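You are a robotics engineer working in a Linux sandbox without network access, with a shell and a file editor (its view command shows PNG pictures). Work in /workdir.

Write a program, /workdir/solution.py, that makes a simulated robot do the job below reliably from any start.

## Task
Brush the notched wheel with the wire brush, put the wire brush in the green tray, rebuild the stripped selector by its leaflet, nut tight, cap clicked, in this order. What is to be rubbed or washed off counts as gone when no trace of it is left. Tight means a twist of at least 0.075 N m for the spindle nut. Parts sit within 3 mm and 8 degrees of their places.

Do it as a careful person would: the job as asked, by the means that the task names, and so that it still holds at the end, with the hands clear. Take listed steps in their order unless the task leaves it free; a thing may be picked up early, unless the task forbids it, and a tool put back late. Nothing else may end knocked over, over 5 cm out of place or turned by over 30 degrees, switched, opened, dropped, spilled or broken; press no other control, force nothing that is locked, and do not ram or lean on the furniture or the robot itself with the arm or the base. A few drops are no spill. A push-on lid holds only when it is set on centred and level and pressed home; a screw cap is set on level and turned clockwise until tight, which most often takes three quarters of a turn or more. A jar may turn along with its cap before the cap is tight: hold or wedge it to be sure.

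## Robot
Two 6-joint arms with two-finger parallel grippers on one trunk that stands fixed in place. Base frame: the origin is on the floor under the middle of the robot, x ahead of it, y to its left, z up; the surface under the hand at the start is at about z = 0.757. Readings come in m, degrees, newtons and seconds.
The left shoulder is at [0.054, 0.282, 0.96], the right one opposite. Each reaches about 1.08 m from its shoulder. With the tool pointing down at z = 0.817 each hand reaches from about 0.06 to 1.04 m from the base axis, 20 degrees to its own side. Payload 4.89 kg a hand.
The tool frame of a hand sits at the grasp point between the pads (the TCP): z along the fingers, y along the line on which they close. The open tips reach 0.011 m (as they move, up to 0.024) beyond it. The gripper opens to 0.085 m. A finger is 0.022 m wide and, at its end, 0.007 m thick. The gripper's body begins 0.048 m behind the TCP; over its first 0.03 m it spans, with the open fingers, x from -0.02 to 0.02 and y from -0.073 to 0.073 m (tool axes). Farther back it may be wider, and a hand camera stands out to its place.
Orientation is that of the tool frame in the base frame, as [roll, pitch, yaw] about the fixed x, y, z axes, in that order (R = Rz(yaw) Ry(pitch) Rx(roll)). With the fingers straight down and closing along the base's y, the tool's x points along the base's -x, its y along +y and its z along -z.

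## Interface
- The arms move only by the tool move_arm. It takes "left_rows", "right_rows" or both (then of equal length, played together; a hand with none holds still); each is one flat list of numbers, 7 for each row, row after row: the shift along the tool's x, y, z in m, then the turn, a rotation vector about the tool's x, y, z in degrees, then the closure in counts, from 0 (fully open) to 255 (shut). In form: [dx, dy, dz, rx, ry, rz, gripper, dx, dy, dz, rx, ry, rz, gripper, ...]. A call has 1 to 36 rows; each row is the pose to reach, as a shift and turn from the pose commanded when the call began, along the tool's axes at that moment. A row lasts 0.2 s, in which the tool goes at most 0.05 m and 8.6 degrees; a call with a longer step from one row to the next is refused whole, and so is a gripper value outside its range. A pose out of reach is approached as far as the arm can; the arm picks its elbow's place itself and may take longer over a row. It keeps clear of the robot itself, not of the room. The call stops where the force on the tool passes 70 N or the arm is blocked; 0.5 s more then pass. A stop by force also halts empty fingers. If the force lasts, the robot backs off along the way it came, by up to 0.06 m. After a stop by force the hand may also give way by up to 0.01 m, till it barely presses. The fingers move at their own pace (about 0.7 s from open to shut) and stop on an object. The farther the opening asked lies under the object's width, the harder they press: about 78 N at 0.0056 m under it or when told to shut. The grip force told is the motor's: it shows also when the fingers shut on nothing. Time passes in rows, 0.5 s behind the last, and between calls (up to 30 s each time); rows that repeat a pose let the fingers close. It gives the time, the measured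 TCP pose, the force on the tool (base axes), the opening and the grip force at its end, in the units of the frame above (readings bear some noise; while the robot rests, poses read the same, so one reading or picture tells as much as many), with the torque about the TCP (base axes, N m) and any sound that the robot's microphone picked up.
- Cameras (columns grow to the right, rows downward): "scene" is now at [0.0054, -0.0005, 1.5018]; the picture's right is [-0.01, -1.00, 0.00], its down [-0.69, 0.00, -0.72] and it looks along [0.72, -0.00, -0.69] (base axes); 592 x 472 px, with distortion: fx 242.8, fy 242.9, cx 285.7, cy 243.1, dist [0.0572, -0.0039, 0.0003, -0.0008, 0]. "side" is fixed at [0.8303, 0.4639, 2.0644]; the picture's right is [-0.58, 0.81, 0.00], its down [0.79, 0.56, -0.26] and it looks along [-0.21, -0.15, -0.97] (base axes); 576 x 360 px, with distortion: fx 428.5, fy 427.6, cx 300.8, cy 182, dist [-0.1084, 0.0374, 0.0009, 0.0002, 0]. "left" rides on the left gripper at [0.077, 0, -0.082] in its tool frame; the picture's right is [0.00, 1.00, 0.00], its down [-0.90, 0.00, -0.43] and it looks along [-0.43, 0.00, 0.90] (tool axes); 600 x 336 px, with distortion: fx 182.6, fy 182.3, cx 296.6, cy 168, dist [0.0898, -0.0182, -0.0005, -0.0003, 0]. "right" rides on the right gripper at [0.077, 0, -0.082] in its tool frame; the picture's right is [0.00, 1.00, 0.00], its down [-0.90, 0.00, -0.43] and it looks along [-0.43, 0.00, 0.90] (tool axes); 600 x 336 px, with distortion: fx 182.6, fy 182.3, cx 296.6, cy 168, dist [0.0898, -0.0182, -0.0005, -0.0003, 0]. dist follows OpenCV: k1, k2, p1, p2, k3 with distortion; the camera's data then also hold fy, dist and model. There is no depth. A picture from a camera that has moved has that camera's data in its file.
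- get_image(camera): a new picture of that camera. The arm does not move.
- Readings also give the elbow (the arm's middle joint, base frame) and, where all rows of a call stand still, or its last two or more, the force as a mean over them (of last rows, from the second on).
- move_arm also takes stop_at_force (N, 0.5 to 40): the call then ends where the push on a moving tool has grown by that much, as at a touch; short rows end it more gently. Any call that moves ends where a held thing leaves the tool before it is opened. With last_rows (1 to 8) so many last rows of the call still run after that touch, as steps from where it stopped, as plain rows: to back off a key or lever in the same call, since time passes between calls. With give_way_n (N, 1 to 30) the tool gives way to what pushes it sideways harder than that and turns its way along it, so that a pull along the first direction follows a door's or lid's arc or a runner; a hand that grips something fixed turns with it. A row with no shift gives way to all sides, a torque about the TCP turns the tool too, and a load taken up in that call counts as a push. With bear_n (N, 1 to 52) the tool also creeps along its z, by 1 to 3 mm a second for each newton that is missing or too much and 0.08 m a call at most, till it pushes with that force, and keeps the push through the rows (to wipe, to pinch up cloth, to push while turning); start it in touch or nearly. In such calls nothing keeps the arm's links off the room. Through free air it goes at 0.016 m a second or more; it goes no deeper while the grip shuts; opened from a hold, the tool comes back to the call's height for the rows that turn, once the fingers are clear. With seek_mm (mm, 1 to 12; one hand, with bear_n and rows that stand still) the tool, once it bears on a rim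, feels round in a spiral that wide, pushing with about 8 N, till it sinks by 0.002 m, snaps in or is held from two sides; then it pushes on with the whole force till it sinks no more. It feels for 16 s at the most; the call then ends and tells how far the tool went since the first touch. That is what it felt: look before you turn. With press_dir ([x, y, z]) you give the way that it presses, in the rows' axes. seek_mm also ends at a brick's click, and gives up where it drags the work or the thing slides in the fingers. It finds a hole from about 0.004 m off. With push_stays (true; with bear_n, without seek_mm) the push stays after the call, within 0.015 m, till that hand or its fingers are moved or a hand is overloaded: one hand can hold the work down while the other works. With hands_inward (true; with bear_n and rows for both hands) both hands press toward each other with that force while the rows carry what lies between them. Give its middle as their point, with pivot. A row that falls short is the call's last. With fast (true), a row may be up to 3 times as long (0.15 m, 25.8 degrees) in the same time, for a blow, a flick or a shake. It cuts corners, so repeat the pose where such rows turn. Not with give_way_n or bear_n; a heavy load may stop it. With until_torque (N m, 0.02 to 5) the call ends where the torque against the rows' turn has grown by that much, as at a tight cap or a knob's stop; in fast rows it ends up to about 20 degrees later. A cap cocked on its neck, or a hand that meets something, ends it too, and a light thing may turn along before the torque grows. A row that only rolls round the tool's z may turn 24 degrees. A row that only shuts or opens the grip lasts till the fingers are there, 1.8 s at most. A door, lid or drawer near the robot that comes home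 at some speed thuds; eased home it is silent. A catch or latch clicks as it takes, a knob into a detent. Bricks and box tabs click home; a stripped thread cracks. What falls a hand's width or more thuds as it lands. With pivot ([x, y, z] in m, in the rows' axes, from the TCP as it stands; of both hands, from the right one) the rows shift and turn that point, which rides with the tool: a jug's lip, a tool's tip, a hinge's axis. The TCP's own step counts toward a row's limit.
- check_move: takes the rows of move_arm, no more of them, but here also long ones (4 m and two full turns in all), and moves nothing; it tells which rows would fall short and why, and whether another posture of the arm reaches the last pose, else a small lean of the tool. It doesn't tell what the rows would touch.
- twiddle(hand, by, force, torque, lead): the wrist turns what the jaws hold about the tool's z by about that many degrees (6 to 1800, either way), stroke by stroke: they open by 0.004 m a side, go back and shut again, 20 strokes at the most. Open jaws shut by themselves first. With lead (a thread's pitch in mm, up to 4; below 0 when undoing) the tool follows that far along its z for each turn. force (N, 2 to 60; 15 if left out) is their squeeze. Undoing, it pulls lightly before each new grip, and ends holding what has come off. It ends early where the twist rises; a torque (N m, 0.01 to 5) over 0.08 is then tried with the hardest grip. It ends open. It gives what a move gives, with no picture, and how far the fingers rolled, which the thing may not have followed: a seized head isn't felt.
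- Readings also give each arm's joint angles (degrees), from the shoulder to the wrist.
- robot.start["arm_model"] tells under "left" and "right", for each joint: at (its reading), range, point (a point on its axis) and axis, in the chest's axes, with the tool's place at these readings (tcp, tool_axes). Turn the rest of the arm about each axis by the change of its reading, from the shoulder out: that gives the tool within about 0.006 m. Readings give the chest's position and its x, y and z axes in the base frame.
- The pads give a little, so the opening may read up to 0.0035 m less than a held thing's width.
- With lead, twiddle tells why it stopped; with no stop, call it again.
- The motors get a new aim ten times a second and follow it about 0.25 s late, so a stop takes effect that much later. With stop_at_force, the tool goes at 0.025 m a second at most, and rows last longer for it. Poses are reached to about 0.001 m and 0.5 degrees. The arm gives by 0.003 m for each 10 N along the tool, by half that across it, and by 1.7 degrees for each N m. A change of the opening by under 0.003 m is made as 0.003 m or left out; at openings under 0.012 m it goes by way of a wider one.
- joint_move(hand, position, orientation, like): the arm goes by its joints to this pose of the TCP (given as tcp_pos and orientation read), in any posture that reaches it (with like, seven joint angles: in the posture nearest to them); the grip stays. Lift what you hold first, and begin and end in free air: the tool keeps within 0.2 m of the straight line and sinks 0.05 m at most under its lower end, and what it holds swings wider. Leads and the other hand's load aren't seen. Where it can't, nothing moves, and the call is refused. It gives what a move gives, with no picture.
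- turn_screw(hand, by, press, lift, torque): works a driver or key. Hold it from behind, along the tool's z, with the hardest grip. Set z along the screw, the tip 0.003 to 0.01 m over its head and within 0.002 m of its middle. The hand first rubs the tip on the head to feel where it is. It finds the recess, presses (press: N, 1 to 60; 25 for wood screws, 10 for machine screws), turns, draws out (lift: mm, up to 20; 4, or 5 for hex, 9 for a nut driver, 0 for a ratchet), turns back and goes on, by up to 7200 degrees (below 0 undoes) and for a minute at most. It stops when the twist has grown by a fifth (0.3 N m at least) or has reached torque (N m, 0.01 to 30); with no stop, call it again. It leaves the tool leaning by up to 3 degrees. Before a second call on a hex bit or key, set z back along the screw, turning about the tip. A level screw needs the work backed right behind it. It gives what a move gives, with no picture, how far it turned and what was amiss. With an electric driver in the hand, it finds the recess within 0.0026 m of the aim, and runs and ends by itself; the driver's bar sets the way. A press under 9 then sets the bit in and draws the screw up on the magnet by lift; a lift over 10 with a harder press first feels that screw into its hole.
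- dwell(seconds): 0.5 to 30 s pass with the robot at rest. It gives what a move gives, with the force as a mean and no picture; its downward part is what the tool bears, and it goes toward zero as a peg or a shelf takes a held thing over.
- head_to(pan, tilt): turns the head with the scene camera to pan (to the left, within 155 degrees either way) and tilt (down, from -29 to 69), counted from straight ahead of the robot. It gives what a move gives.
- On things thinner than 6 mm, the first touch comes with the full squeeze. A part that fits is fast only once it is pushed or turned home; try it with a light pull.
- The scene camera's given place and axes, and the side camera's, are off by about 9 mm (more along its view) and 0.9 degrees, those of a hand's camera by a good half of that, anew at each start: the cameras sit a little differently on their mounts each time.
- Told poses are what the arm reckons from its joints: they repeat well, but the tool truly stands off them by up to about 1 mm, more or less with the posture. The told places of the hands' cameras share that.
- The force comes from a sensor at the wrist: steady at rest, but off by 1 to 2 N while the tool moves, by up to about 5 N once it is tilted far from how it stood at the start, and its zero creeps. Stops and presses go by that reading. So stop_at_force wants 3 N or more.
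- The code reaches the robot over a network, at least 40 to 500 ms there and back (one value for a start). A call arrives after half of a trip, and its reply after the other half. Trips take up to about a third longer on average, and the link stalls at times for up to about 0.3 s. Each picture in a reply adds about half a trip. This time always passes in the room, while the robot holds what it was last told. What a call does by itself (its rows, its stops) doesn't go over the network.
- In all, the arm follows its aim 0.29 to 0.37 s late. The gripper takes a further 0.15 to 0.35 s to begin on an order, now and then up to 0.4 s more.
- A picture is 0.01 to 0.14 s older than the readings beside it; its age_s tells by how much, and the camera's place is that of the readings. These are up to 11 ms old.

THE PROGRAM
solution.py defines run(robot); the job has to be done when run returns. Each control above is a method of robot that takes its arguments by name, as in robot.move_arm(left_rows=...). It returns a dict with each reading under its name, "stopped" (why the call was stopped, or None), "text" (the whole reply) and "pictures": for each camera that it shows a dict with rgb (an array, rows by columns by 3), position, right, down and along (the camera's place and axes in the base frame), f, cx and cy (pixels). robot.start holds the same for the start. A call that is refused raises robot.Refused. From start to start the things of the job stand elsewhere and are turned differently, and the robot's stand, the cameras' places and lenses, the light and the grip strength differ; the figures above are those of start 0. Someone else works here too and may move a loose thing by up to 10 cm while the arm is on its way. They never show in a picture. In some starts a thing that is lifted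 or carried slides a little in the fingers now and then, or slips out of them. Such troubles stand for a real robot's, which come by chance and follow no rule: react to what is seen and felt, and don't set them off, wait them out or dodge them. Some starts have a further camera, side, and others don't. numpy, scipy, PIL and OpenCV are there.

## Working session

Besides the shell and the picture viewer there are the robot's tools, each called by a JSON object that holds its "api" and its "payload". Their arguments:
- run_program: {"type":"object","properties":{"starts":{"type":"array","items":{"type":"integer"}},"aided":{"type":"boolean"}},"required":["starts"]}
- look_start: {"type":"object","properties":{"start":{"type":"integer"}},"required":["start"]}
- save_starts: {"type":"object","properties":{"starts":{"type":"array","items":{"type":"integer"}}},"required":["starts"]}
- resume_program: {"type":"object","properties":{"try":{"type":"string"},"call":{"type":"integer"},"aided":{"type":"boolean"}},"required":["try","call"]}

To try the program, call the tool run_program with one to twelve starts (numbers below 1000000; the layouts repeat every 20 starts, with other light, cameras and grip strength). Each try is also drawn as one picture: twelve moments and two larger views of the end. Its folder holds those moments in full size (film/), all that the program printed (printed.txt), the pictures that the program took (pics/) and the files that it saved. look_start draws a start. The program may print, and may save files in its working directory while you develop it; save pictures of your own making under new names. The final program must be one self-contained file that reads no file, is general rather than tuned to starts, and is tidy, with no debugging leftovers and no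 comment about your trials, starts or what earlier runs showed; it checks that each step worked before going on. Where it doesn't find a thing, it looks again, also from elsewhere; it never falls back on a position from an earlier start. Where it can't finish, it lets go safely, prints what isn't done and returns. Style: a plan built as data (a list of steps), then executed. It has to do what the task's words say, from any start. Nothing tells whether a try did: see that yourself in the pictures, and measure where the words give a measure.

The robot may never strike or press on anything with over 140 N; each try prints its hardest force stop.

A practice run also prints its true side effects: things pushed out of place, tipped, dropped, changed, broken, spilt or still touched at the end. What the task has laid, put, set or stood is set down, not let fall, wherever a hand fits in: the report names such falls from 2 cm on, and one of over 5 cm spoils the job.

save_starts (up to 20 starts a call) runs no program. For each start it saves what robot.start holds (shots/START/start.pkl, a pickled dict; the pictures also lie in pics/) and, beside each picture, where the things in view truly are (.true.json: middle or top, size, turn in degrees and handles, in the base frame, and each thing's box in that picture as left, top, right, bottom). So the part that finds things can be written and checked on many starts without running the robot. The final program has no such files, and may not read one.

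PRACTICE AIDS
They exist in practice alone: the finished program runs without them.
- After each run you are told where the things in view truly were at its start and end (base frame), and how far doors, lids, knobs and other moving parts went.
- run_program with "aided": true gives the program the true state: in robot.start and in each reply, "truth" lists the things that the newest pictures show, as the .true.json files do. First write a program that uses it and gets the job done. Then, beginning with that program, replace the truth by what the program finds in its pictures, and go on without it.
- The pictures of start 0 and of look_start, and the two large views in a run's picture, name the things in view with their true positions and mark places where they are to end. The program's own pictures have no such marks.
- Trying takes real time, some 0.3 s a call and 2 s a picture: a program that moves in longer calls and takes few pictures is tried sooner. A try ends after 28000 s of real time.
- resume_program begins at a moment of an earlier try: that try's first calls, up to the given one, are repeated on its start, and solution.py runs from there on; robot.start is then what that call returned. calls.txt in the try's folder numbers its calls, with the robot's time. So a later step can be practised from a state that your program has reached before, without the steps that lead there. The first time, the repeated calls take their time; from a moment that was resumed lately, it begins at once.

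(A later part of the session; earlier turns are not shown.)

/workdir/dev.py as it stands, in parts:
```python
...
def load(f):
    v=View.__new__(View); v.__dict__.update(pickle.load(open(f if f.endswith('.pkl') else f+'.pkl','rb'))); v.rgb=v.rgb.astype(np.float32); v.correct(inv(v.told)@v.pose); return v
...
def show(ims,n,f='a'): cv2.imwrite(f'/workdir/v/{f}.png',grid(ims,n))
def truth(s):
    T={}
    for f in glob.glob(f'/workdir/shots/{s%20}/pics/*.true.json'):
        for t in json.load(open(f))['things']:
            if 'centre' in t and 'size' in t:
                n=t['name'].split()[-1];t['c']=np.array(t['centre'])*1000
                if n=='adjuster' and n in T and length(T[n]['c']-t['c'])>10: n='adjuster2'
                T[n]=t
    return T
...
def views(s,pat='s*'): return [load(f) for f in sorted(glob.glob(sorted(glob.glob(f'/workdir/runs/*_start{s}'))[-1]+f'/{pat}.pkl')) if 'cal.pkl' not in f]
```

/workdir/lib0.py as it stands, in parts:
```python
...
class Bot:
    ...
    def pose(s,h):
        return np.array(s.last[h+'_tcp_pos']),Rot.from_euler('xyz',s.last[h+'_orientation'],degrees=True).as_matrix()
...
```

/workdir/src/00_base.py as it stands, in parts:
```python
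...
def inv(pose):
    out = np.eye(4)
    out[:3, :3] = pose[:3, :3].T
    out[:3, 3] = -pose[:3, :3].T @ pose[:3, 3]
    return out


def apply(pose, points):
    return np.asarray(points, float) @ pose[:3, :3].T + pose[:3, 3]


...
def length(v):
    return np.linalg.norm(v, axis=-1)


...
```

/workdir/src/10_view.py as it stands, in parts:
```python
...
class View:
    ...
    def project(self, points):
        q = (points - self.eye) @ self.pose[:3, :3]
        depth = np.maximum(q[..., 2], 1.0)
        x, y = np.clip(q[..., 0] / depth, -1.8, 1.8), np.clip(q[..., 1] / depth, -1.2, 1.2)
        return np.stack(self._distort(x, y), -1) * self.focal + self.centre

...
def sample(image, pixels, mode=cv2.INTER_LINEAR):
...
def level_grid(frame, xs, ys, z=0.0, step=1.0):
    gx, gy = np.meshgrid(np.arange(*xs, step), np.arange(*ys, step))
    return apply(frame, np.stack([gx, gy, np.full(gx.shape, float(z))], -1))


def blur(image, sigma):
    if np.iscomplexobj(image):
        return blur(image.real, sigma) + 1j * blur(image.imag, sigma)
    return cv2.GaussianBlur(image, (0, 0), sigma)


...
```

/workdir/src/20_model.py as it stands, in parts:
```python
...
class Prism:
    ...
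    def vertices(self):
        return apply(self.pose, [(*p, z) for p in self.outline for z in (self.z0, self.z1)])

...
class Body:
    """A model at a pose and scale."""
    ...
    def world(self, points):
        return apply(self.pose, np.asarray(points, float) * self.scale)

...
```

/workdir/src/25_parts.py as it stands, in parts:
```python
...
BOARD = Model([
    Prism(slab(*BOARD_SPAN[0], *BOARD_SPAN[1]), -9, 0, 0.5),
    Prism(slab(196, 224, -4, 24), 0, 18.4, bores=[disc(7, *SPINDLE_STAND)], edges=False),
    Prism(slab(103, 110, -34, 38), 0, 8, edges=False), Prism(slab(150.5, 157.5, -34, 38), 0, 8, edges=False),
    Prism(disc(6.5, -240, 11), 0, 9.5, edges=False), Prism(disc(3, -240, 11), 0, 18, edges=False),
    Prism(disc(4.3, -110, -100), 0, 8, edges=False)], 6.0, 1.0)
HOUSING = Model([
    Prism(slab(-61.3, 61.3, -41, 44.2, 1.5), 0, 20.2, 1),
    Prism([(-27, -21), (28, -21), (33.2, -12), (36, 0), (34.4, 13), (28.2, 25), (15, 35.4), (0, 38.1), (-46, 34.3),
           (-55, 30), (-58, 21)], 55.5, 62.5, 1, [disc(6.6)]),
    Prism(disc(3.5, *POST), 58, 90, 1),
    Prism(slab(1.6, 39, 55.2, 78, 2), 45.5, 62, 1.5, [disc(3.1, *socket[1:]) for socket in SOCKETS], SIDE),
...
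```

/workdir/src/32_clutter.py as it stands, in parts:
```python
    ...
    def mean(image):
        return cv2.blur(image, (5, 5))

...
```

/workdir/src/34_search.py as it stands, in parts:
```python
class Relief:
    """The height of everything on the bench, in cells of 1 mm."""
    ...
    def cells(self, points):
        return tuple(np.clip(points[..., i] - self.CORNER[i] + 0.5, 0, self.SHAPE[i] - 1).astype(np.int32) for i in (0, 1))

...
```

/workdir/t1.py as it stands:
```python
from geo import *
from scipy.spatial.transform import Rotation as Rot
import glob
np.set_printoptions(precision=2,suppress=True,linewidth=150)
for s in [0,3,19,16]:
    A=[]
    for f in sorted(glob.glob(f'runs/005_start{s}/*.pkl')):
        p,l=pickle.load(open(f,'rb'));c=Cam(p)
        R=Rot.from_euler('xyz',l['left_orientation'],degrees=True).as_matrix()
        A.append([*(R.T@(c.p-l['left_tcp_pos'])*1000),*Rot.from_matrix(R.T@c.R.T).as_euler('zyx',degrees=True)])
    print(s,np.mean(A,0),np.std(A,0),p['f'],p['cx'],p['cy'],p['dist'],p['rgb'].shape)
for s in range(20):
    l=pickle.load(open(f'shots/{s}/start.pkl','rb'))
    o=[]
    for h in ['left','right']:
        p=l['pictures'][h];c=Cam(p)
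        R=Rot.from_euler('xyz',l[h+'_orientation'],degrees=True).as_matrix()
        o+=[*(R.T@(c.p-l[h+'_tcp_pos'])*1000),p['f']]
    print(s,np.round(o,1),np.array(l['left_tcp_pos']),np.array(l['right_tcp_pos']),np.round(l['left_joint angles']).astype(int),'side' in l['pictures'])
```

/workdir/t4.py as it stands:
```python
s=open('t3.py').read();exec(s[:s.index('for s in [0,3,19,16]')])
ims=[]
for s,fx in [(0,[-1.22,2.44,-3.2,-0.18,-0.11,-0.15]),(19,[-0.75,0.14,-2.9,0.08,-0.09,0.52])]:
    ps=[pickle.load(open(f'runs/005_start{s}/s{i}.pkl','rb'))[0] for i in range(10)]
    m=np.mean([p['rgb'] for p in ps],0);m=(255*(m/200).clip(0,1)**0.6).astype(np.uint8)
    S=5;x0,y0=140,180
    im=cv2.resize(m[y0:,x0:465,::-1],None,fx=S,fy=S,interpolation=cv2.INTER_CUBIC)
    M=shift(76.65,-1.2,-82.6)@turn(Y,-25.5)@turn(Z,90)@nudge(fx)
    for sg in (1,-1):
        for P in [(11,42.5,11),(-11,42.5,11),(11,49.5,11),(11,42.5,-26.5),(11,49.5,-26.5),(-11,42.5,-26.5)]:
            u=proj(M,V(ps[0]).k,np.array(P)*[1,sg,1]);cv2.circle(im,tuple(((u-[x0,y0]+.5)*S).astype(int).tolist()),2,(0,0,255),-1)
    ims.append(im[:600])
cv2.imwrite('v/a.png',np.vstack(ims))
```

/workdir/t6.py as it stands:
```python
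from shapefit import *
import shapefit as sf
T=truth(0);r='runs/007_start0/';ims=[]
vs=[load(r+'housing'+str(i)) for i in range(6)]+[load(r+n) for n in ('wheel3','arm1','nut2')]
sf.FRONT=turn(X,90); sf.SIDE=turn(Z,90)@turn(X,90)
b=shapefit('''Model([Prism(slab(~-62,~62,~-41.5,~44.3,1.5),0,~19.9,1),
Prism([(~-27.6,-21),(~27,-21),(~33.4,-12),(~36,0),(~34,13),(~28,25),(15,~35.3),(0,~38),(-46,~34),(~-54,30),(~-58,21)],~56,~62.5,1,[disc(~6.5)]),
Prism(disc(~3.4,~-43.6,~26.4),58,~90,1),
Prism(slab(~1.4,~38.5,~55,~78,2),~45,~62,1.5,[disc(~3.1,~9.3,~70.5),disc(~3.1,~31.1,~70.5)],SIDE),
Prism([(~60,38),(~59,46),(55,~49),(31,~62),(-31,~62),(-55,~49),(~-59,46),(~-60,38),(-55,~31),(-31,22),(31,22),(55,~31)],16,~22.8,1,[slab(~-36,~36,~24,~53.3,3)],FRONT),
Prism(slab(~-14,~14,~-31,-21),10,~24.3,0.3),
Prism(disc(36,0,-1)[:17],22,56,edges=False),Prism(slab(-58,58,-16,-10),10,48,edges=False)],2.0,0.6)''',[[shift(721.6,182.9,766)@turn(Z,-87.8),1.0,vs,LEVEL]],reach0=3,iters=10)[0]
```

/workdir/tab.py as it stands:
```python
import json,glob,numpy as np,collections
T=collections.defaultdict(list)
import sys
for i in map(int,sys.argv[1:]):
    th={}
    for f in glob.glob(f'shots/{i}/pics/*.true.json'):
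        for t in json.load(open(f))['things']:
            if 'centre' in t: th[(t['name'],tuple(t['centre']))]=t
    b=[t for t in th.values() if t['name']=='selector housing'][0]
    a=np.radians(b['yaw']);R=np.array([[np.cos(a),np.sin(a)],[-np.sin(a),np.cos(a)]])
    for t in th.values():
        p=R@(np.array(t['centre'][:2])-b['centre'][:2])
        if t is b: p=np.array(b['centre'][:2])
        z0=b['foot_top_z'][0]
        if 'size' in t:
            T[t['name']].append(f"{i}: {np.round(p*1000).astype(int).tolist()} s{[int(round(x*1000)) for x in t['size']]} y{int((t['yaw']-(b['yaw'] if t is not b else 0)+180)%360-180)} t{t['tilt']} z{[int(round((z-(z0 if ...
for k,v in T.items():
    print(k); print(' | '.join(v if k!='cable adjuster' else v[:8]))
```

```bash
cd /workdir && python3 tab.py 0 1 2 3 4 5 6 7 8 9 10 11 12 13 14 15 16 17 18 19; ls runs runs/018_start100 | head -80
```

```text
wire brush
0: [234,202] s[247,20,30] y-173 t0 z[-9,21] | 1: [245,164] s[243,20,29] y158 t0 z[-9,21] | 2: [314,239] s[239,19,29] y-116 t0 z[-9,21] | 3: [291,194] s[234,19,28] y107 t0 z[-9,20] | 4: [279,250] s[235,19,28] y-74 t0 z[-9,20] | 5: [352,187] s[229,19,28] y-117 t0 z[-9,20] | 6: [273,195] s[235,19,28] y-178 t0 z[-10,20] | 7: [227,177] s[236,19,28] y166 t0 z[-9,20] | 8: [240,161] s[242,20,29] y165 t0 z[-9,21] | 9: [266,198] s[232,19,28] y-81 t0 z[-9,19] | 10: [335,206] s[240,19,29] y-102 t0 z[-9,21] | 11: [293,175] s[228,18,28] y165 t0 z[-8,20] | 12: [299,244] s[228,18,28] y-108 t0 z[-9,20] | 13: [299,175] s[235,19,28] y162 t0 z[-9,20] | 14: [209,145] s[233,19,28] y160 t0 z[-9,20] | 15: [329,254] s[247,20,30] y118 t0 z[-9,21] | 16: [319,142] s[241,20,29] y149 t0 z[-9,21] | 17: [294,193] s[233,19,28] y-99 t0 z[-9,20] | 18: [294,148] s[236,19,29] y166 t0 z[-9,20] | 19: [270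,191] s[235,19,28] y172 t0 z[-9,20]
notched wheel
0: [129,2] s[77,77,18] y-180 t0 z[8,26] | 1: [127,2] s[75,76,18] y-180 t0 z[8,26] | 2: [126,1] s[74,74,17] y-180 t0 z[8,26] | 3: [123,1] s[73,73,17] y-180 t0 z[7,25] | 4: [123,1] s[73,73,17] y-180 t0 z[8,25] | 5: [120,1] s[71,71,17] y-180 t0 z[7,24] | 6: [205,-48] s[73,73,17] y-173 t0 z[0,17] | 7: [139,20] s[73,73,17] y15 t0 z[7,24] | 8: [129,-51] s[75,75,18] y88 t8 z[0,28] | 9: [121,58] s[72,72,17] y-105 t15 z[-11,28] | 10: [140,39] s[74,75,17] y-97 t22 z[-8,39] | 11: [135,-57] s[71,71,17] y60 t7 z[-1,27] | 12: [120,0] s[71,71,17] y-180 t0 z[7,24] | 13: [120,-16] s[73,73,17] y175 t0 z[8,25] | 14: [139,-56] s[72,73,17] y-70 t7 z[-1,27] | 15: [143,9] s[77,77,18] y170 t0 z[8,26] | 16: [152,-58] s[75,75,18] y-87 t7 z[0,27] | 17: [122,2] s[72,73,17] y-180 t0 z[8,25] | 18: [125,3] s[73,74,17] y-180 t0 z[7,25] | 19: [122,32] s[73,73,17] y-3 t0 z[8,25]
shift arm
0: [-39,-131] s[22,65,19] y117 t0 z[0,19] | 1: [112,-132] s[22,64,19] y20 t0 z[0,19] | 2: [-33,-114] s[21,63,18] y46 t0 z[0,19] | 3: [-110,-151] s[21,62,18] y-83 t27 z[-11,18] | 4: [110,-134] s[21,62,18] y-25 t0 z[0,18] | 5: [80,-102] s[20,60,18] y175 t0 z[0,18] | 6: [18,-112] s[21,62,18] y-158 t0 z[0,18] | 7: [294,-12] s[21,62,18] y-95 t0 z[0,18] | 8: [219,-161] s[22,64,19] y69 t27 z[-11,19] | 9: [-169,-27] s[21,61,18] y66 t0 z[0,17] | 10: [312,-6] s[21,63,18] y12 t0 z[0,19] | 11: [-44,-126] s[20,60,18] y124 t0 z[1,18] | 12: [-109,46] s[20,60,18] y92 t0 z[0,18] | 13: [241,-47] s[21,62,18] y-158 t0 z[0,18] | 14: [-16,-90] s[21,61,18] y-10 t0 z[0,18] | 15: [111,-113] s[22,65,19] y-124 t0 z[0,19] | 16: [155,-145] s[21,64,19] y60 t0 z[0,19] | 17: [-182,-49] s[21,61,18] y-98 t0 z[0,18] | 18: [313,-46] s[21,62,18] y-109 t14 z[-9,24] | 19: [-105,-160] s[21,62,18] y-69 t23 z[-11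,17]
selector spindle
0: [209,10] s[12,12,65] y0 t0 z[0,66] | 1: [206,8] s[12,12,64] y0 t0 z[0,64] | 2: [203,7] s[12,12,63] y0 t0 z[0,64] | 3: [199,8] s[11,11,62] y0 t0 z[0,62] | 4: [200,7] s[11,11,62] y0 t0 z[0,62] | 5: [195,8] s[11,11,61] y0 t0 z[0,61] | 6: [200,10] s[11,11,62] y0 t0 z[0,62] | 7: [200,9] s[11,11,62] y0 t0 z[0,62] | 8: [206,11] s[12,12,64] y0 t0 z[0,64] | 9: [198,8] s[11,11,61] y0 t0 z[0,61] | 10: [204,10] s[12,12,64] y0 t0 z[0,64] | 11: [194,7] s[11,11,60] y0 t0 z[0,61] | 12: [194,6] s[11,11,60] y0 t0 z[0,60] | 13: [200,7] s[11,11,62] y0 t0 z[0,62] | 14: [198,7] s[11,11,62] y0 t0 z[0,62] | 15: [210,10] s[12,12,65] y0 t0 z[0,66] | 16: [206,8] s[12,12,64] y0 t0 z[0,64] | 17: [198,10] s[11,11,62] y0 t0 z[0,62] | 18: [201,10] s[11,11,63] y0 t0 z[0,62] | 19: [199,10] s[11,11,62] y0 t0 z[0,62]
lever spring
0: [-263,-55] s[13,13,13] y-140 t0 z[0,13] | 1: [-94,68] s[13,12,13] y112 t0 z[-9,4] | 2: [144,-151] s[13,12,13] y76 t0 z[-8,4] | 3: [-196,63] s[12,12,12] y5 t0 z[-9,4] | 4: [-138,-158] s[13,12,12] y2 t0 z[-8,4] | 5: [-301,30] s[12,12,12] y-81 t0 z[-8,4] | 6: [119,37] s[13,12,12] y-86 t0 z[0,12] | 7: [178,-61] s[13,12,12] y-14 t0 z[0,12] | 8: [-120,37] s[13,12,13] y-176 t0 z[0,13] | 9: [-173,43] s[12,12,12] y96 t0 z[0,12] | 10: [114,-81] s[13,12,13] y-39 t0 z[0,13] | 11: [-120,16] s[12,12,12] y-15 t0 z[1,13] | 12: [158,-120] s[12,12,12] y64 t0 z[0,12] | 13: [54,-79] s[13,12,12] y-172 t0 z[0,13] | 14: [-315,-11] s[12,12,12] y-137 t0 z[-9,4] | 15: [-118,-145] s[13,13,13] y-120 t0 z[0,13] | 16: [-214,30] s[13,12,13] y-126 t0 z[0,13] | 17: [-205,-114] s[12,12,12] y89 t0 z[0,12] | 18: [-208,-154] s[13,12,12] y-31 t0 z[-9,4] | 19: [-205,-106] s[13,12,12] y72 t0 z[0,12]
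detent lever
0: [-228,35] s[15,37,18] y-89 t18 z[-9,20] | 1: [-324,-52] s[15,37,18] y102 t18 z[-17,11] | 2: [-180,51] s[14,36,17] y-106 t18 z[-8,19] | 3: [13,-153] s[14,35,17] y-70 t168 z[-13,11] | 4: [-206,-162] s[14,35,17] y143 t18 z[-17,10] | 5: [-301,-69] s[14,34,17] y-146 t18 z[-17,10] | 6: [-209,45] s[14,35,17] y-125 t18 z[-9,18] | 7: [-46,-109] s[14,35,17] y174 t18 z[-9,18] | 8: [33,-152] s[14,36,18] y42 t0 z[-9,9] | 9: [-300,57] s[14,35,17] y-127 t18 z[-17,10] | 10: [-281,-52] s[14,36,17] y-23 t18 z[-8,19] | 11: [23,-84] s[14,34,17] y128 t18 z[-8,19] | 12: [-177,-55] s[14,34,17] y-62 t18 z[-8,18] | 13: [-126,-154] s[14,35,17] y58 t18 z[-17,10] | 14: [-320,-73] s[14,35,17] y46 t18 z[-17,10] | 15: [-240,-93] s[15,37,18] y104 t18 z[-9,20] | 16: [-51,-153] s[14,36,18] y-88 t18 z[-17,10] | 17: [95,71] s[14,35,17] y-87 t18 z[-17,10] | 18: [-308,16] s[14,36,17] y-79 t18 z[-17,10] | 19: [-245,-156] s[14,35,17] y14 t90 z[-15,7]
brass shoe
0: [65,-127] s[18,12,10] y102 t0 z[0,10] | 1: [-24,-94] s[18,12,10] y41 t0 z[0,10] | 2: [-287,-154] s[17,12,10] y-98 t0 z[-8,1] | 3: [-6,-104] s[17,11,9] y179 t0 z[0,9] | 4: [-139,-14] s[17,11,10] y-125 t0 z[0,10] | 5: [-174,16] s[17,11,9] y26 t0 z[0,9] | 6: [-96,-47] s[17,11,10] y-58 t0 z[0,9] | 7: [-237,-118] s[17,11,10] y-174 t0 z[0,9] | 8: [-191,-38] s[18,12,10] y-2 t0 z[0,10] | 9: [-281,-35] s[17,11,9] y41 t0 z[0,9] | 10: [52,-92] s[17,12,10] y0 t0 z[0,10] | 11: [68,-75] s[17,11,9] y141 t0 z[1,10] | 12: [-41,-121] s[17,11,9] y-89 t0 z[0,9] | 13: [-105,-53] s[17,11,10] y106 t0 z[0,10] | 14: [-167,-68] s[17,11,9] y112 t0 z[0,9] | 15: [-252,20] s[18,12,10] y-134 t0 z[0,10] | 16: [-258,-156] s[18,12,10] y-90 t90 z[-9,9] | 17: [-259,62] s[17,11,9] y-2 t90 z[-9,3] | 18: [-242,-123] s[17,11,10] y-16 t0 z[0,9] | 19: [-239,-97] s[17,11,9] y-1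 t0 z[0,10]
cable adjuster
0: [206,-100] s[13,11,28] y90 t90 z[0,11] | 0: [270,-100] s[13,11,28] y90 t90 z[0,11] | 1: [201,-100] s[12,11,28] y90 t90 z[0,11] | 1: [265,-100] s[12,11,28] y90 t90 z[0,11] | 2: [198,-99] s[12,11,27] y90 t90 z[0,11] | 2: [261,-99] s[12,11,27] y90 t90 z[0,11] | 3: [194,-96] s[12,10,27] y90 t90 z[0,10] | 3: [255,-97] s[12,10,27] y90 t90 z[0,10]
spindle nut
0: [-164,-59] s[15,13,9] y-98 t0 z[0,9] | 1: [-144,19] s[15,13,9] y109 t0 z[0,9] | 2: [-149,-42] s[15,13,9] y-118 t0 z[0,9] | 3: [-81,-63] s[14,12,9] y-141 t0 z[0,8] | 4: [-106,-47] s[14,12,9] y-159 t0 z[0,9] | 5: [-156,-31] s[14,12,8] y-122 t0 z[0,8] | 6: [-148,-54] s[14,12,9] y46 t0 z[0,8] | 7: [-148,-88] s[14,12,9] y-120 t0 z[0,8] | 8: [-71,-62] s[15,13,9] y-82 t0 z[0,9] | 9: [-105,-10] s[14,12,8] y-112 t0 z[0,8] | 10: [-134,0] s[15,13,9] y98 t0 z[0,9] | 11: [-148,-77] s[14,12,8] y-113 t0 z[1,9] | 12: [-129,-77] s[14,12,8] y-153 t0 z[0,8] | 13: [-119,-19] s[14,12,9] y8 t0 z[0,9] | 14: [-187,-12] s[14,12,9] y111 t0 z[0,8] | 15: [-42,-68] s[15,13,9] y-163 t0 z[0,9] | 16: [-133,-13] s[15,13,9] y-133 t0 z[0,9] | 17: [-101,-34] s[14,12,8] y12 t0 z[0,8] | 18: [-118,-68] s[14,12,9] y62 t0 z[0,8] | 19: [-133,-60] s[14,12,9] y127 t0 z[0,9]
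black pivot cap
0: [-184,14] s[14,14,10] y111 t0 z[0,10] | 1: [-200,-28] s[14,14,10] y54 t0 z[0,10] | 2: [-228,-65] s[14,14,10] y161 t0 z[0,10] | 3: [-167,-43] s[13,13,9] y-65 t0 z[0,9] | 4: [-151,-103] s[13,13,10] y132 t0 z[0,10] | 5: [-210,-16] s[13,13,9] y58 t0 z[0,9] | 6: [-186,-24] s[13,13,10] y37 t0 z[0,9] | 7: [-185,-113] s[13,13,10] y1 t0 z[0,9] | 8: [-181,-102] s[14,14,10] y-61 t0 z[0,10] | 9: [-135,-97] s[13,13,9] y170 t0 z[0,9] | 10: [-197,31] s[14,14,10] y-76 t0 z[0,10] | 11: [-265,4] s[13,13,9] y-59 t0 z[0,10] | 12: [-228,-16] s[13,13,9] y126 t0 z[0,9] | 13: [-170,-106] s[13,13,10] y-49 t0 z[0,10] | 14: [-221,-63] s[13,13,9] y131 t0 z[0,9] | 15: [-79,-85] s[14,14,10] y0 t0 z[0,10] | 16: [-155,-53] s[14,14,10] y141 t0 z[0,10] | 17: [-162,22] s[13,13,9] y167 t0 z[0,9] | 18: [-155,-56] s[13,13,10] y120 t0 z[0,9] | 19: [-277,-7] s[13,13,9] y-12 t0 z[0,10]
selector housing
0: [723,183] s[124,86,90] y-88 t0 z[766,856] | 1: [791,48] s[122,85,89] y-99 t0 z[774,863] | 2: [684,139] s[120,83,87] y-96 t0 z[765,852] | 3: [734,254] s[117,81,85] y-90 t0 z[766,851] | 4: [722,196] s[118,82,86] y-77 t0 z[774,860] | 5: [756,-75] s[115,80,83] y-102 t0 z[773,856] | 6: [712,127] s[118,82,86] y-94 t0 z[770,855] | 7: [763,-6] s[118,82,86] y-97 t0 z[759,845] | 8: [619,258] s[121,84,88] y-87 t0 z[775,863] | 9: [645,194] s[117,81,85] y-94 t0 z[762,846] | 10: [803,72] s[120,84,87] y-93 t0 z[776,864] | 11: [747,131] s[115,79,83] y-85 t0 z[760,844] | 12: [641,293] s[115,79,83] y-79 t0 z[775,858] | 13: [623,50] s[118,82,86] y-91 t0 z[778,864] | 14: [717,71] s[117,81,85] y-94 t0 z[763,848] | 15: [703,-110] s[124,86,90] y-104 t0 z[772,862] | 16: [692,96] s[121,84,88] y-93 t0 z[771,859] | 17: [730,247] s[117,81,85] y-89 t0 z[771,856] | 18: [735,186] s[119,82,86] y-84 t0 z[766,852] | 19: [713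,284] s[118,82,85] y-85 t0 z[759,844]
selector parts board
0: [10,-46] s[620,200,28] y0 t0 z[-9,19] | 1: [9,-45] s[610,197,28] y0 t0 z[-9,19] | 2: [10,-44] s[600,193,27] y0 t0 z[-8,19] | 3: [9,-44] s[587,189,27] y0 t0 z[-9,18] | 4: [9,-44] s[589,190,27] y0 t0 z[-8,18] | 5: [9,-43] s[575,185,26] y0 t0 z[-8,18] | 6: [10,-43] s[591,191,27] y0 t0 z[-9,18] | 7: [9,-44] s[592,191,27] y0 t0 z[-9,18] | 10: [9,-45] s[602,194,27] y0 t0 z[-8,19] | 11: [9,-42] s[573,185,26] y0 t0 z[-8,18] | 12: [9,-43] s[573,185,26] y0 t0 z[-8,18] | 13: [10,-44] s[589,190,27] y0 t0 z[-8,18] | 14: [9,-43] s[586,189,26] y0 t0 z[-9,18] | 15: [10,-46] s[620,200,28] y0 t0 z[-9,19] | 16: [9,-46] s[606,195,27] y0 t0 z[-9,19] | 17: [9,-43] s[585,189,26] y0 t0 z[-9,18] | 18: [11,-43] s[593,191,27] y0 t0 z[-9,18] | 19: [9,-44] s[589,190,27] y0 t0 z[-9,18]
green tray
0: [509,-59] s[300,80,14] y7 t0 z[-9,5] | 1: [521,-25] s[295,79,14] y7 t0 z[-9,5] | 2: [490,-25] s[290,77,14] y17 t0 z[-8,5] | 3: [496,-41] s[284,76,13] y13 t0 z[-9,5] | 4: [559,-31] s[285,76,13] y-1 t0 z[-8,5] | 5: [492,-47] s[278,74,13] y3 t0 z[-8,5] | 6: [518,-59] s[286,76,13] y6 t0 z[-9,4] | 7: [499,-49] s[286,76,13] y-1 t0 z[-9,4] | 8: [513,-90] s[294,78,14] y6 t0 z[-9,5] | 9: [498,-71] s[282,75,13] y-10 t0 z[-9,4] | 10: [514,-24] s[291,78,14] y19 t0 z[-8,5] | 11: [517,-35] s[277,74,13] y15 t0 z[-8,5] | 12: [514,-93] s[277,74,13] y3 t0 z[-8,5] | 13: [491,-41] s[285,76,13] y16 t0 z[-8,5] | 15: [498,-28] s[300,80,14] y12 t0 z[-9,5] | 16: [498,-80] s[293,78,14] y10 t0 z[-9,5] | 17: [521,-34] s[283,76,13] y27 t0 z[-9,5] | 18: [510,-30] s[287,77,13] y5 t0 z[-9,4] | 19: [513,-36] s[285,76,13] y-9 t0 z[-9,5]
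piston
1: [719,-135] s[55,55,58] y30 t0 z[-9,49] | 3: [719,-135] s[56,56,59] y30 t0 z[-9,51] | 4: [718,-138] s[59,59,62] y30 t0 z[-8,54] | 5: [720,-134] s[58,58,61] y30 t0 z[-8,53] | 6: [721,-129] s[57,57,61] y30 t0 z[-9,52] | 10: [720,-135] s[57,57,60] y30 t0 z[-8,52] | 15: [721,-134] s[55,55,59] y30 t0 z[-9,50]
rubber clog
13: [626,234] s[308,102,67] y-5 t0 z[-8,59]
runs:
002_start0
003_start0
005_start0
005_start16
005_start19
005_start3
006_start0
006_start19
007_start0
008_start0
009_start0
010_start0
011_start0
012_start0
013_start0
014_start0
015_start0
016_start0
017_start0
018_start100
018_start101
018_start102
018_start103
018_start104
018_start105
018_start106
018_start107
018_start108
018_start109

runs/018_start100:
cal.pkl
calls.txt
cl0.pkl
cl1.pkl
cl2.pkl
cl3.pkl
cl4.pkl
cl5.pkl
cr0.pkl
cr1.pkl
cr2.pkl
cr3.pkl
cr4.pkl
cr5.pkl
film
film.png
log.txt
pics
printed.txt
sl0.pkl
sl1.pkl
sl2.pkl
sl3.pkl
sl4.pkl
sl5.pkl
sl6.pkl
sl7.pkl
sl8.pkl
sl9.pkl
solution.py
sr0.pkl
sr1.pkl
sr2.pkl
sr3.pkl
sr4.pkl
sr5.pkl
sr6.pkl
world.p
```

View /workdir/start0/pics/000_scene.png

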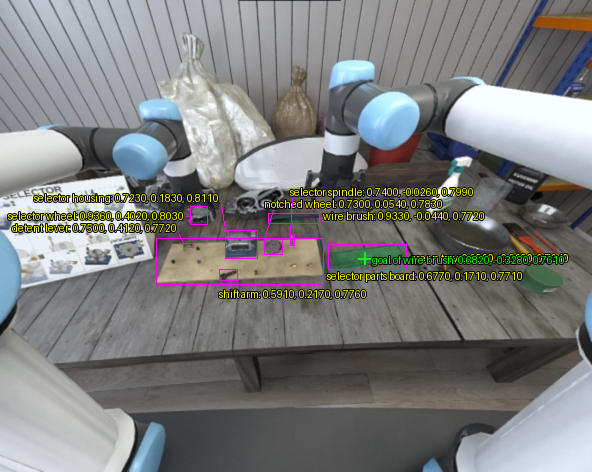

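View /workdir/v/leaf.png

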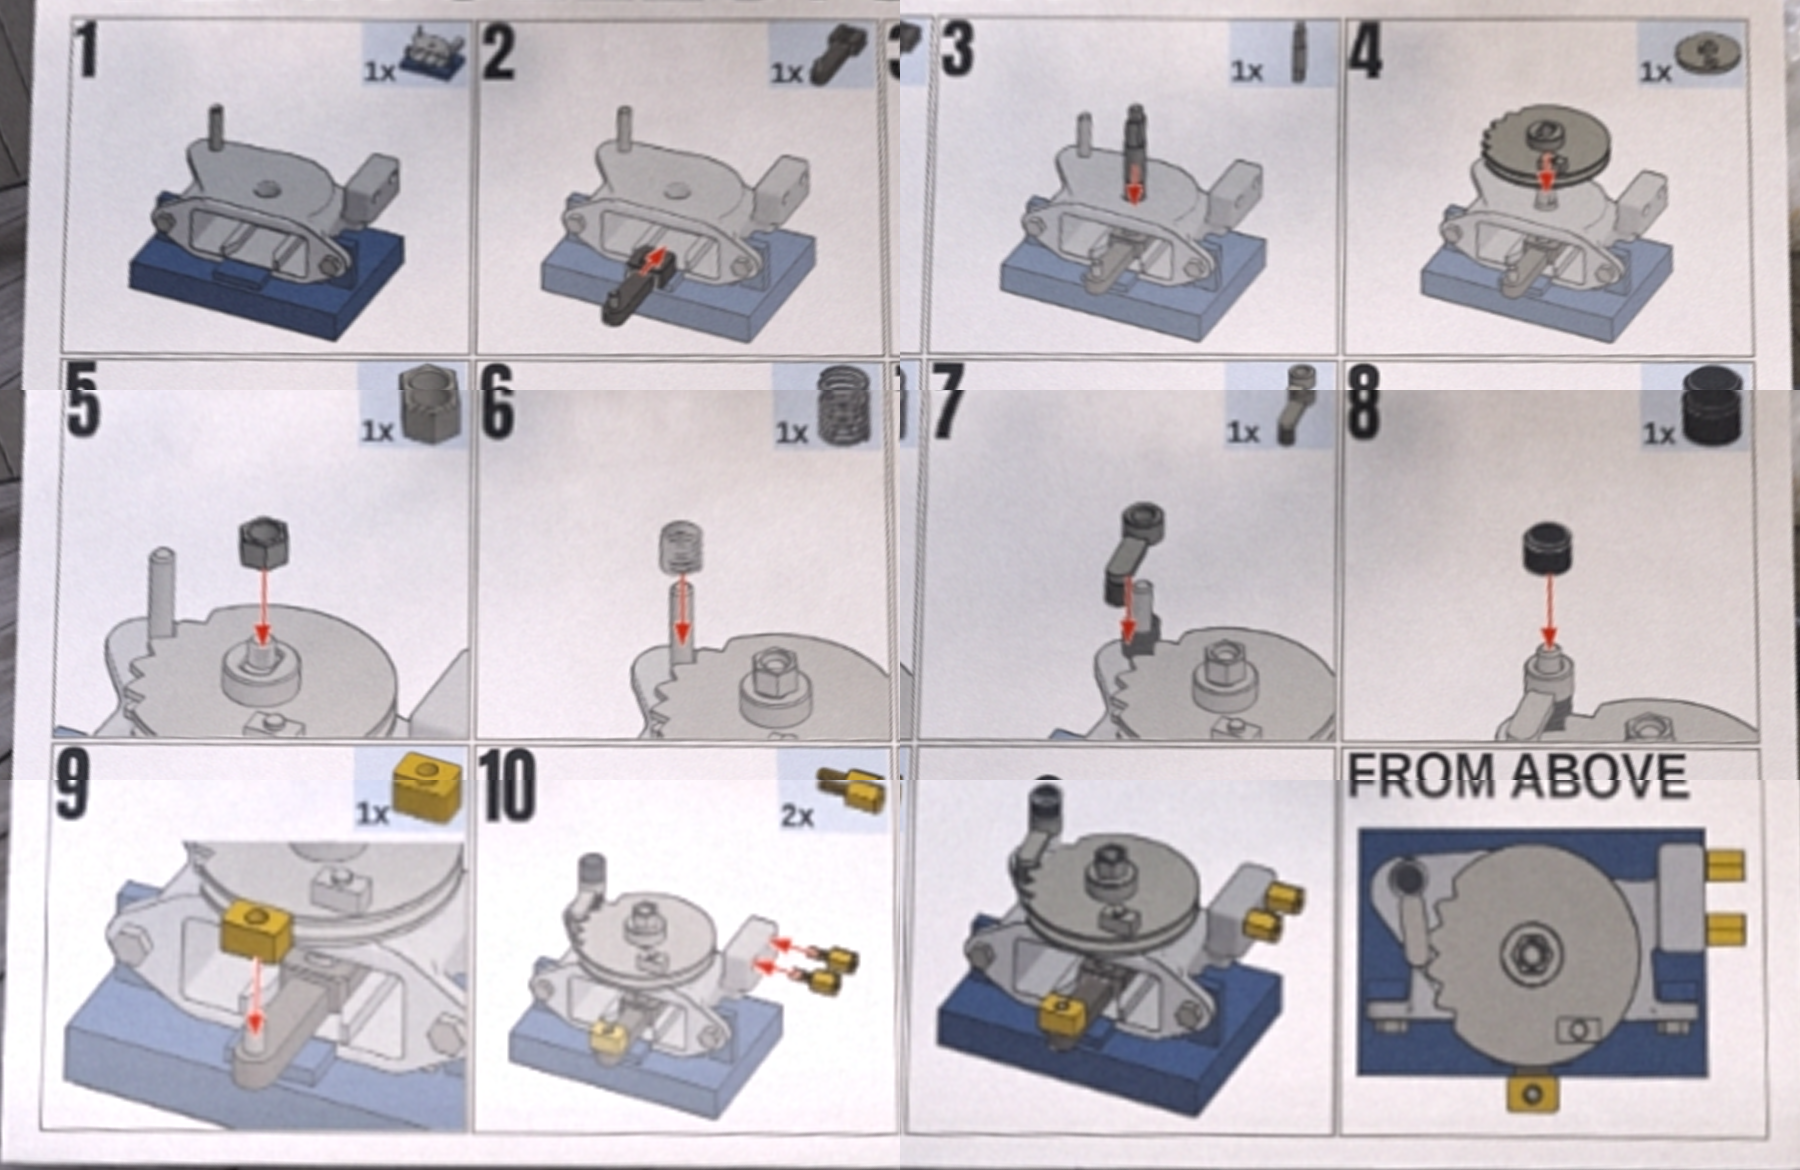

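```bash
cd /workdir && rm -f t1.py t3.py t4.py t5.py t6.py && cat > t.py <<'EOF'
from dev import *
def uncovered(view,bodies):
    free=view.free.copy()
    for body in bodies:
        for prism in body.model.prisms[body.model is BOARD:]:
            pts=body.world(prism.vertices())
            if ((pts-view.eye)@view.pose[:3,2]).min()>20:
                cv2.fillConvexPoly(free,cv2.convexHull(np.round(view.project(pts)).astype(np.int32)),0)
    return cv2.erode(free,np.ones((7,7)))
def raised(views,relief,grid,bodies):
    grid=np.dstack([grid[...,:2],relief.z[relief.cells(grid)]])
    ims,ws=[],[]
    for v in views:
        px=v.project(grid);seen=(sample(uncovered(v,bodies),px,cv2.INTER_NEAREST)>0).astype(np.float32)
        ray=v.eye-grid;d=length(ray)
        for h in (1,3,6):
            p=grid+ray*h/ray[...,2:];seen*=relief.z[relief.cells(p)]<p[...,2]
        seen*=d<340
        logs=np.log(sample(v.rgb,px)+20)*seen[...,None]
        hp=blur(logs,0.9)/(blur(seen,0.9)[...,None]+1e-6)-blur(logs,6)/(blur(seen,6)[...,None]+1e-6)
        ims.append(hp);ws.append(seen*(200/d)**4)
    ims,ws=np.array(ims),np.array(ws)
    W=ws.sum(0)+1e-3;m=(ims*ws[...,None]).sum(0)/W[...,None]
    var=(((ims-m)**2).mean(-1)*ws).sum(0)/W
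    return m,np.sqrt(var)
out=[]
for s in map(int,sys.argv[1:]):
    vs=views(s,'sl*');T=truth(s)
    z,bp,sc,hp,tp=pickle.load(open(f'runs/018_start{s}/world.p','rb'))
    bs=[Body(BOARD,bp,sc),Body(HOUSING,hp,sc)]
    t=time.time();rel=Relief(z,bs[:1])
    m,v=raised(vs,rel,level_grid(bp,(-380,380),(-220,120),0,2),bs)
    a=np.repeat((v*1500).clip(0,255)[...,None],3,2).astype(np.uint8);b=(128+m*300).clip(0,255).astype(np.uint8)[...,::-1]
    for n in list(KINDS)+['adjuster2']:
        p=apply(inv(bp),T[n]['c']);cv2.circle(a,(int((p[0]+380)/2),int((p[1]+220)/2)),1,(0,0,255),-1)
    out+=[a[::-1],b[::-1]]
show(out,4)
EOF
python3 t.py 101 103 104 105 108 109
```

```text
(no output)
```

View /workdir/v/a.png

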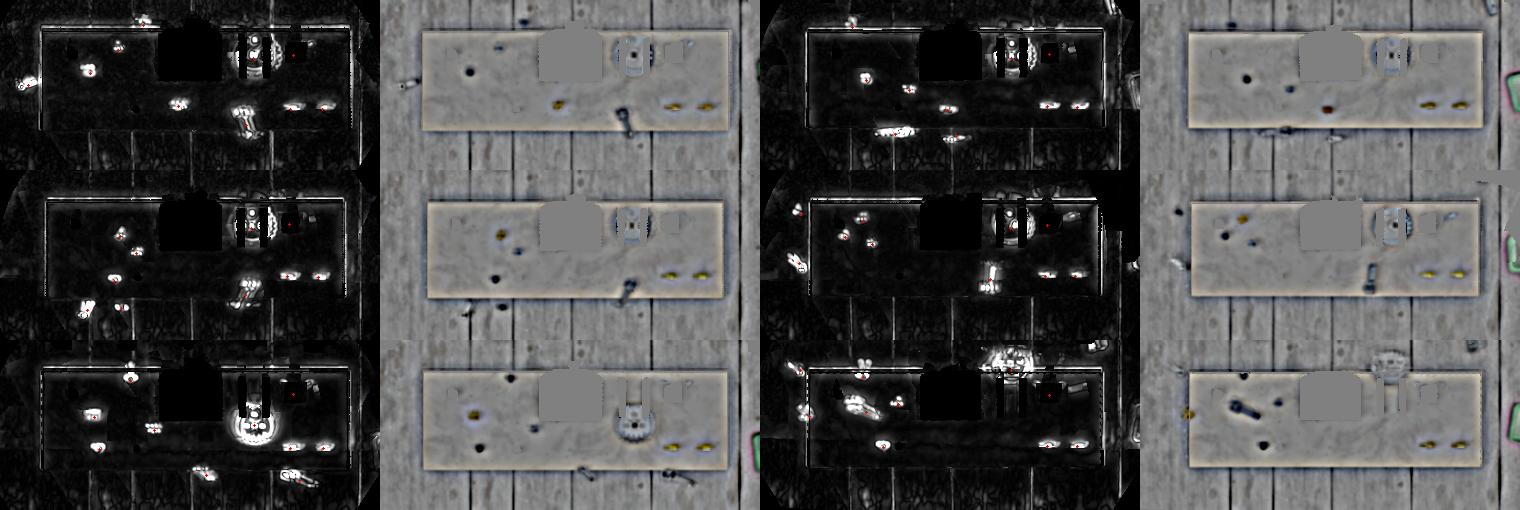

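```bash
cd /workdir && python3 -c "
import pickle,numpy as np
d=pickle.load(open('shots/0/start.pkl','rb'))
print([k for k in d])
for h in ('left','right'):
    m=d['arm_model'][h]
    for k,v in m.items(): print(h,k,np.round(v,3).tolist() if not isinstance(v,str) else v)
"; cat runs/018_start105/log.txt | head -20; cat runs/017_start0/log.txt | cut -c1-220 | head -70
```

```text
['stopped', 'text', 'clock', 'left_tcp_pos', 'left_orientation', 'left_wrist_force', 'left_torque', 'left_finger_gap', 'left_finger_force', 'left_joint angles', 'left_elbow', 'right_tcp_pos', 'right_orientation', 'right_wrist_force', 'right_torque', 'right_finger_gap', 'right_finger_force', 'right_joint angles', 'right_elbow', 'chest position', 'chest axes', 'head pan, tilt', 'pictures', 'arm_model']
left at [2.46, 7.53, 0.0, 96.05, 103.65, 90.0, 2.43]
left range [[-170.0, 170.0], [-95.0, 112.0], [0.0, 0.0], [2.0, 164.0], [-66.0, 273.0], [-170.0, 170.0], [-175.0, 175.0]]
left point [[0.06, 0.42, 0.0], [0.054, 0.282, 0.0], [0.054, 0.282, 0.0], [0.115, 0.411, 0.421], [0.496, 0.394, 0.329], [0.49, 0.267, 0.329], [0.591, 0.263, 0.229]]
left axis [[0.0, 0.0, -1.0], [0.043, 0.999, 0.0], [0.0, 0.0, 0.0], [0.043, 0.999, 0.0], [-0.043, -0.999, 0.0], [0.999, -0.043, 0.001], [-0.001, 0.0, 1.0]]
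left [ 1.23 -1.39  1.79] [ 0.11  0.59 -0.18] 764.3034460481203
left 8 [16.03 82.58  0.1 ] left hand out of reach, approached as far as the arm can: row 2 (row 2: joint 3 at its end (1 is at the shoulder); short by 0.02 m and 0.0 degrees)
left 9 [ 40.66 205.54  -0.2 ] left hand out of reach, approached as far as the arm can: row 1 (row 1: joint 3 at its end (1 is at the shoulder); short by 0.03 m and 0.0 degrees)
no cal
held [ 0.14  0.08 65.02] [ -0.17  -0.14 -11.06] gap 22.0 F [ 0.4 -0.3  0.5] T [0.07 0.01 0.01] t 319.0 
turned [ 0.27  0.69 65.22] [ 0.16 -0.16 -0.96] gap 22.0 F [-0.2  0.2  0.2] T [-0.04  0.06  0.  ] t 321.0 
  true notched wheel [-0.13  0.51 75.  ] yaw 1.0 tilt 0 [65. 84.]
  true shift arm [ -1.96 -21.44  35.  ] yaw -3.0 tilt 0 [25. 44.]
  true selector spindle [-0.13  0.51 58.  ] yaw -4.0 tilt 0 [25. 91.]
  true spindle nut [-0.13  0.51 88.  ] yaw -116.0 tilt 0 [83. 92.]
sp fit [ 0.41 -0.31  0.  ] [0.   0.   0.38]
sp near [-0.02  0.01  0.  ] [ 0.    0.   -2.85]
at [-3.58 -0.06 29.5 ] gap 20.9 sq 0 F [0.4 0.  0.5] T [0.   0.04 0.  ] t 335.2 
shut [-3.59  0.04 29.5 ] gap 13.1 sq 78 F [ 0.3 -0.5  0.4] T [0.05 0.02 0.  ] t 336.8 
up [ -3.48  -0.05 140.1 ] gap 13.1 sq 78 F [ 0.2  0.1 -0.1] T [0.   0.02 0.  ] t 339.8 
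sp3 inhand [-2.17 -0.47  4.72] [ 0.    0.81 -0.  ]
sp3 inhand [ 1.4  -0.81 -0.  ] [0. 0. 0.]
in [-44.41  26.64  61.99] [ -0.02   0.32 -31.06] gap 12.8 F [ 0.8 -0.2  0.3] T [0.01 0.09 0.02] t 348.9 stopped in row 18 (left hand): the force on the tool changed by as much as was asked; the commanded pose now lies on
  true lever spring [-45.19  26.22  69.  ] yaw 104.0 tilt 0 [62. 75.]
lv fit [ 1.21 -0.79  0.45] [-0.31 -1.59 -0.14]
lv near [-0.02 -0.   -0.04] [-0.75  0.58 -0.07]
at [-0.15 -0.31 26.74] gap 22.3 sq 1 F [-0.5  0.   1.8] T [0.02 0.02 0.03] t 369.0 
shut [-0.15 -0.25 26.87] gap 14.0 sq 78 F [-0.2 -0.6  0.6] T [0.07 0.   0.03] t 370.5 
up [ -1.64 -35.15 141.04] gap 13.7 sq 77 F [ 0.  -0.7 -0.7] T [ 0.13 -0.02  0.02] t 373.6 
lv3 inhand [-0.14  0.89 -0.52] [ 0.   -2.89 -0.  ]
lv3 inhand [-0.31  0.87 -0.  ] [-0.  0. -0.]
in [-43.73  27.41  88.34] [ 0.22 -0.28 -5.66] gap 13.7 F [0.5 0.2 0.3] T [-0.01  0.07  0.01] t 379.3 stopped in row 6 (left hand): the force on the tool changed by as much as was asked; the commanded pose now lies on the
  true detent lever [-45.61  15.23  89.  ] yaw -8.0 tilt 1 [79. 98.]
seek [-44.03  27.1   74.64] [ 0.18  0.31 -5.66] gap 13.7 F [0.5 0.  1.3] T [-0.01  0.07  0.01] t 382.4 the left tool went since the first touch: [-0.0001, -0.0003, -0.0132] | stopped in row 3 (left hand): it sank and bea
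swung [-44.07  27.19  74.74] [0.16 0.32 0.14] gap 13.7 F [0.7 0.1 0.2] T [-0.01  0.08  0.  ] t 384.0 
  true notched wheel [-0.13  0.51 75.  ] yaw 1.0 tilt 0 [65. 84.]
  true detent lever [-44.61  15.19  75.  ] yaw -3.0 tilt 3 [65. 85.]
cap fit [ 0.04 -0.81  0.  ] [ 0.    0.   -0.23]
cap near [-0.12  0.21  0.  ] [0. 0. 3.]
at [ 0.61  0.47 26.8 ] gap 22.0 sq 0 F [ 0.4 -0.3  0.1] T [0.05 0.04 0.02] t 398.2 
shut [ 0.59  0.07 27.  ] gap 14.0 sq 77 F [ 0.1 -0.1  0.1] T [0.04 0.03 0.02] t 399.7 
up [ -0.11   0.11 137.2 ] gap 14.0 sq 77 F [0.2 0.1 0.1] T [-0.01  0.02 -0.02] t 402.8 
cap3 inhand [ 1.33  0.16 -1.63] [0.   8.81 0.  ]
cap3 inhand [-0.46  0.18  0.  ] [0. 0. 0.]
on [-43.95  26.69  88.2 ] [-0.08  0.08 90.24] gap 14.0 F [ 0.3 -0.1  0.1] T [ 0.02  0.04 -0.01] t 406.9 stopped in row 6 (left hand): the force on the tool changed by as much as was asked; the commanded pose now lies on 
  true black pivot cap [-44.16  27.18  94.  ] yaw 111.0 tilt 0 [88. 99.]
press [-44.11  26.49  84.3 ] [-0.    0.16 90.24] gap 14.0 F [-1.1  0.3  6.5] T [ 0.07  0.16 -0.01] t 409.1 heard: snap
  true black pivot cap [-44.19  26.18  90.  ] yaw 111.0 tilt 0 [85. 95.]
['stopped', 'text', 'clock', 'chest position', 'chest axes', 'head pan, tilt', 'heard', 'truth', 'pictures']
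press [-44.1   26.64  84.3 ] [ 0.08  0.08 90.14] gap 14.0 F [-3.3  1.1 14.5] T [ 0.02  0.21 -0.01] t 411.3 
  true black pivot cap [-44.19  26.18  90.  ] yaw 111.0 tilt 0 [85. 95.]
['stopped', 'text', 'clock', 'chest position', 'chest axes', 'head pan, tilt', 'truth', 'pictures']
press [-44.    26.78  84.3 ] [ 0.16  0.   90.14] gap 14.0 F [-6.9  1.8 28.5] T [ 0.03  0.3  -0.02] t 413.5 
  true black pivot cap [-44.16  27.18  90.  ] yaw 111.0 tilt 0 [85. 95.]
['stopped', 'text', 'clock', 'chest position', 'chest axes', 'head pan, tilt', 'truth', 'pictures']
  true notched wheel [-0.13  0.51 75.  ] yaw 1.0 tilt 0 [65. 84.]
  true lever spring [-45.19  26.22  69.  ] yaw 104.0 tilt 0 [62. 75.]
  true detent lever [-44.61  15.19  75.  ] yaw -3.0 tilt 3 [65. 85.]
  true black pivot cap [-44.16  27.18  90.  ] yaw 111.0 tilt 0 [85. 95.]
sh fit [ 0.89 -0.07  0.  ] [0.   0.   0.57]
sh near [0.09 0.04 0.  ] [ 0.    0.   -0.07]
at [ 1.04 -5.6  26.3 ] gap 26.5 sq 0 F [0.2 0.  0.3] T [-0.01  0.01  0.01] t 431.7 
shut [ 0.85 -5.55 26.2 ] gap 18.0 sq 77 F [0.2 0.2 0.5] T [-0.03  0.02  0.  ] t 433.3 
up [  0.03  -5.13 136.  ] gap 18.0 sq 78 F [ 0.6  0.  -0.6] T [ 0.01  0.08 -0.02] t 436.3 
sh3 inhand [ 2.23 -0.06 -3.31] [-0.    2.26 -0.  ]
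sh3 inhand [-0.68  0.02 -0.  ] [ 0.  0. -0.]
on [  0.45 -47.96  43.31] [0.1  0.1  0.34] gap 18.0 F [-0.1  0.   0.6] T [ 0.01 -0.03  0.01] t 443.2 stopped in row 6 (left hand): the force on the tool changed by as much as was asked; the commanded pose now lies on the
  true shift arm [ -1.92 -20.44  35.  ] yaw -3.0 tilt 1 [25. 45.]
  true brass shoe [  0.06 -47.54  49.  ] yaw 1.0 tilt 0 [44. 54.]
seek [ -1.73 -47.3   33.65] [0.5  0.1  0.34] gap 18.0 F [-0.4  0.6  2.1] T [-0.07  0.    0.02] t 448.4 the left tool went since the first touch: [0.0005, 0.0019, -0.0098] | stopped in row 3 (left hand): it sank and bears
  true shift arm [ -0.92 -20.48  35.  ] yaw -2.0 tilt 1 [25. 45.]
  true brass shoe [ -1.94 -47.46  39.  ] yaw 1.0 tilt 1 [34. 44.]
ad0 fit [ 0.14 -0.63  0.  ] [0.   0.   0.96]
ad0 near [0.01 0.1  0.  ] [ 0.    0.   -0.66]
at [13.78 -0.21 21.6 ] gap 20.3 sq 0 F [ 0.8 -0.2  0.8] T [0.04 0.11 0.  ] t 465.7 
shut [13.77 -0.31 21.2 ] gap 12.4 sq 78 F [ 0.7 -0.1  0.7] T [0.02 0.1  0.  ] t 467.1 
up [ 13.47  -0.4  111.3 ] gap 12.4 sq 78 F [ 0.8  0.2 -0.5] T [-0.02  0.11 -0.02] t 469.9 
ad03 inhand [-2.21 -0.02  2.7 ] [ 0.   -2.02  0.  ]
ad03 inhand [ 0.18 -0.08  0.  ] [0. 0. 0.]Traceback (most recent call last):
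  File "<string>", line 7, in <module>
    for k,v in m.items(): print(h,k,np.round(v,3).tolist() if not isinstance(v,str) else v)
                                    ~~~~~~~~^^^^^
    return _wrapfunc(a, 'round', decimals=decimals, out=out)
    return _wrapit(obj, method, *args, **kwds)
    result = getattr(arr, method)(*args, **kwds)
numpy._core._exceptions._UFuncOutputCastingError: Cannot cast ufunc 'multiply' output from dtype('float64') to dtype('bool') with casting rule 'same_kind'
```

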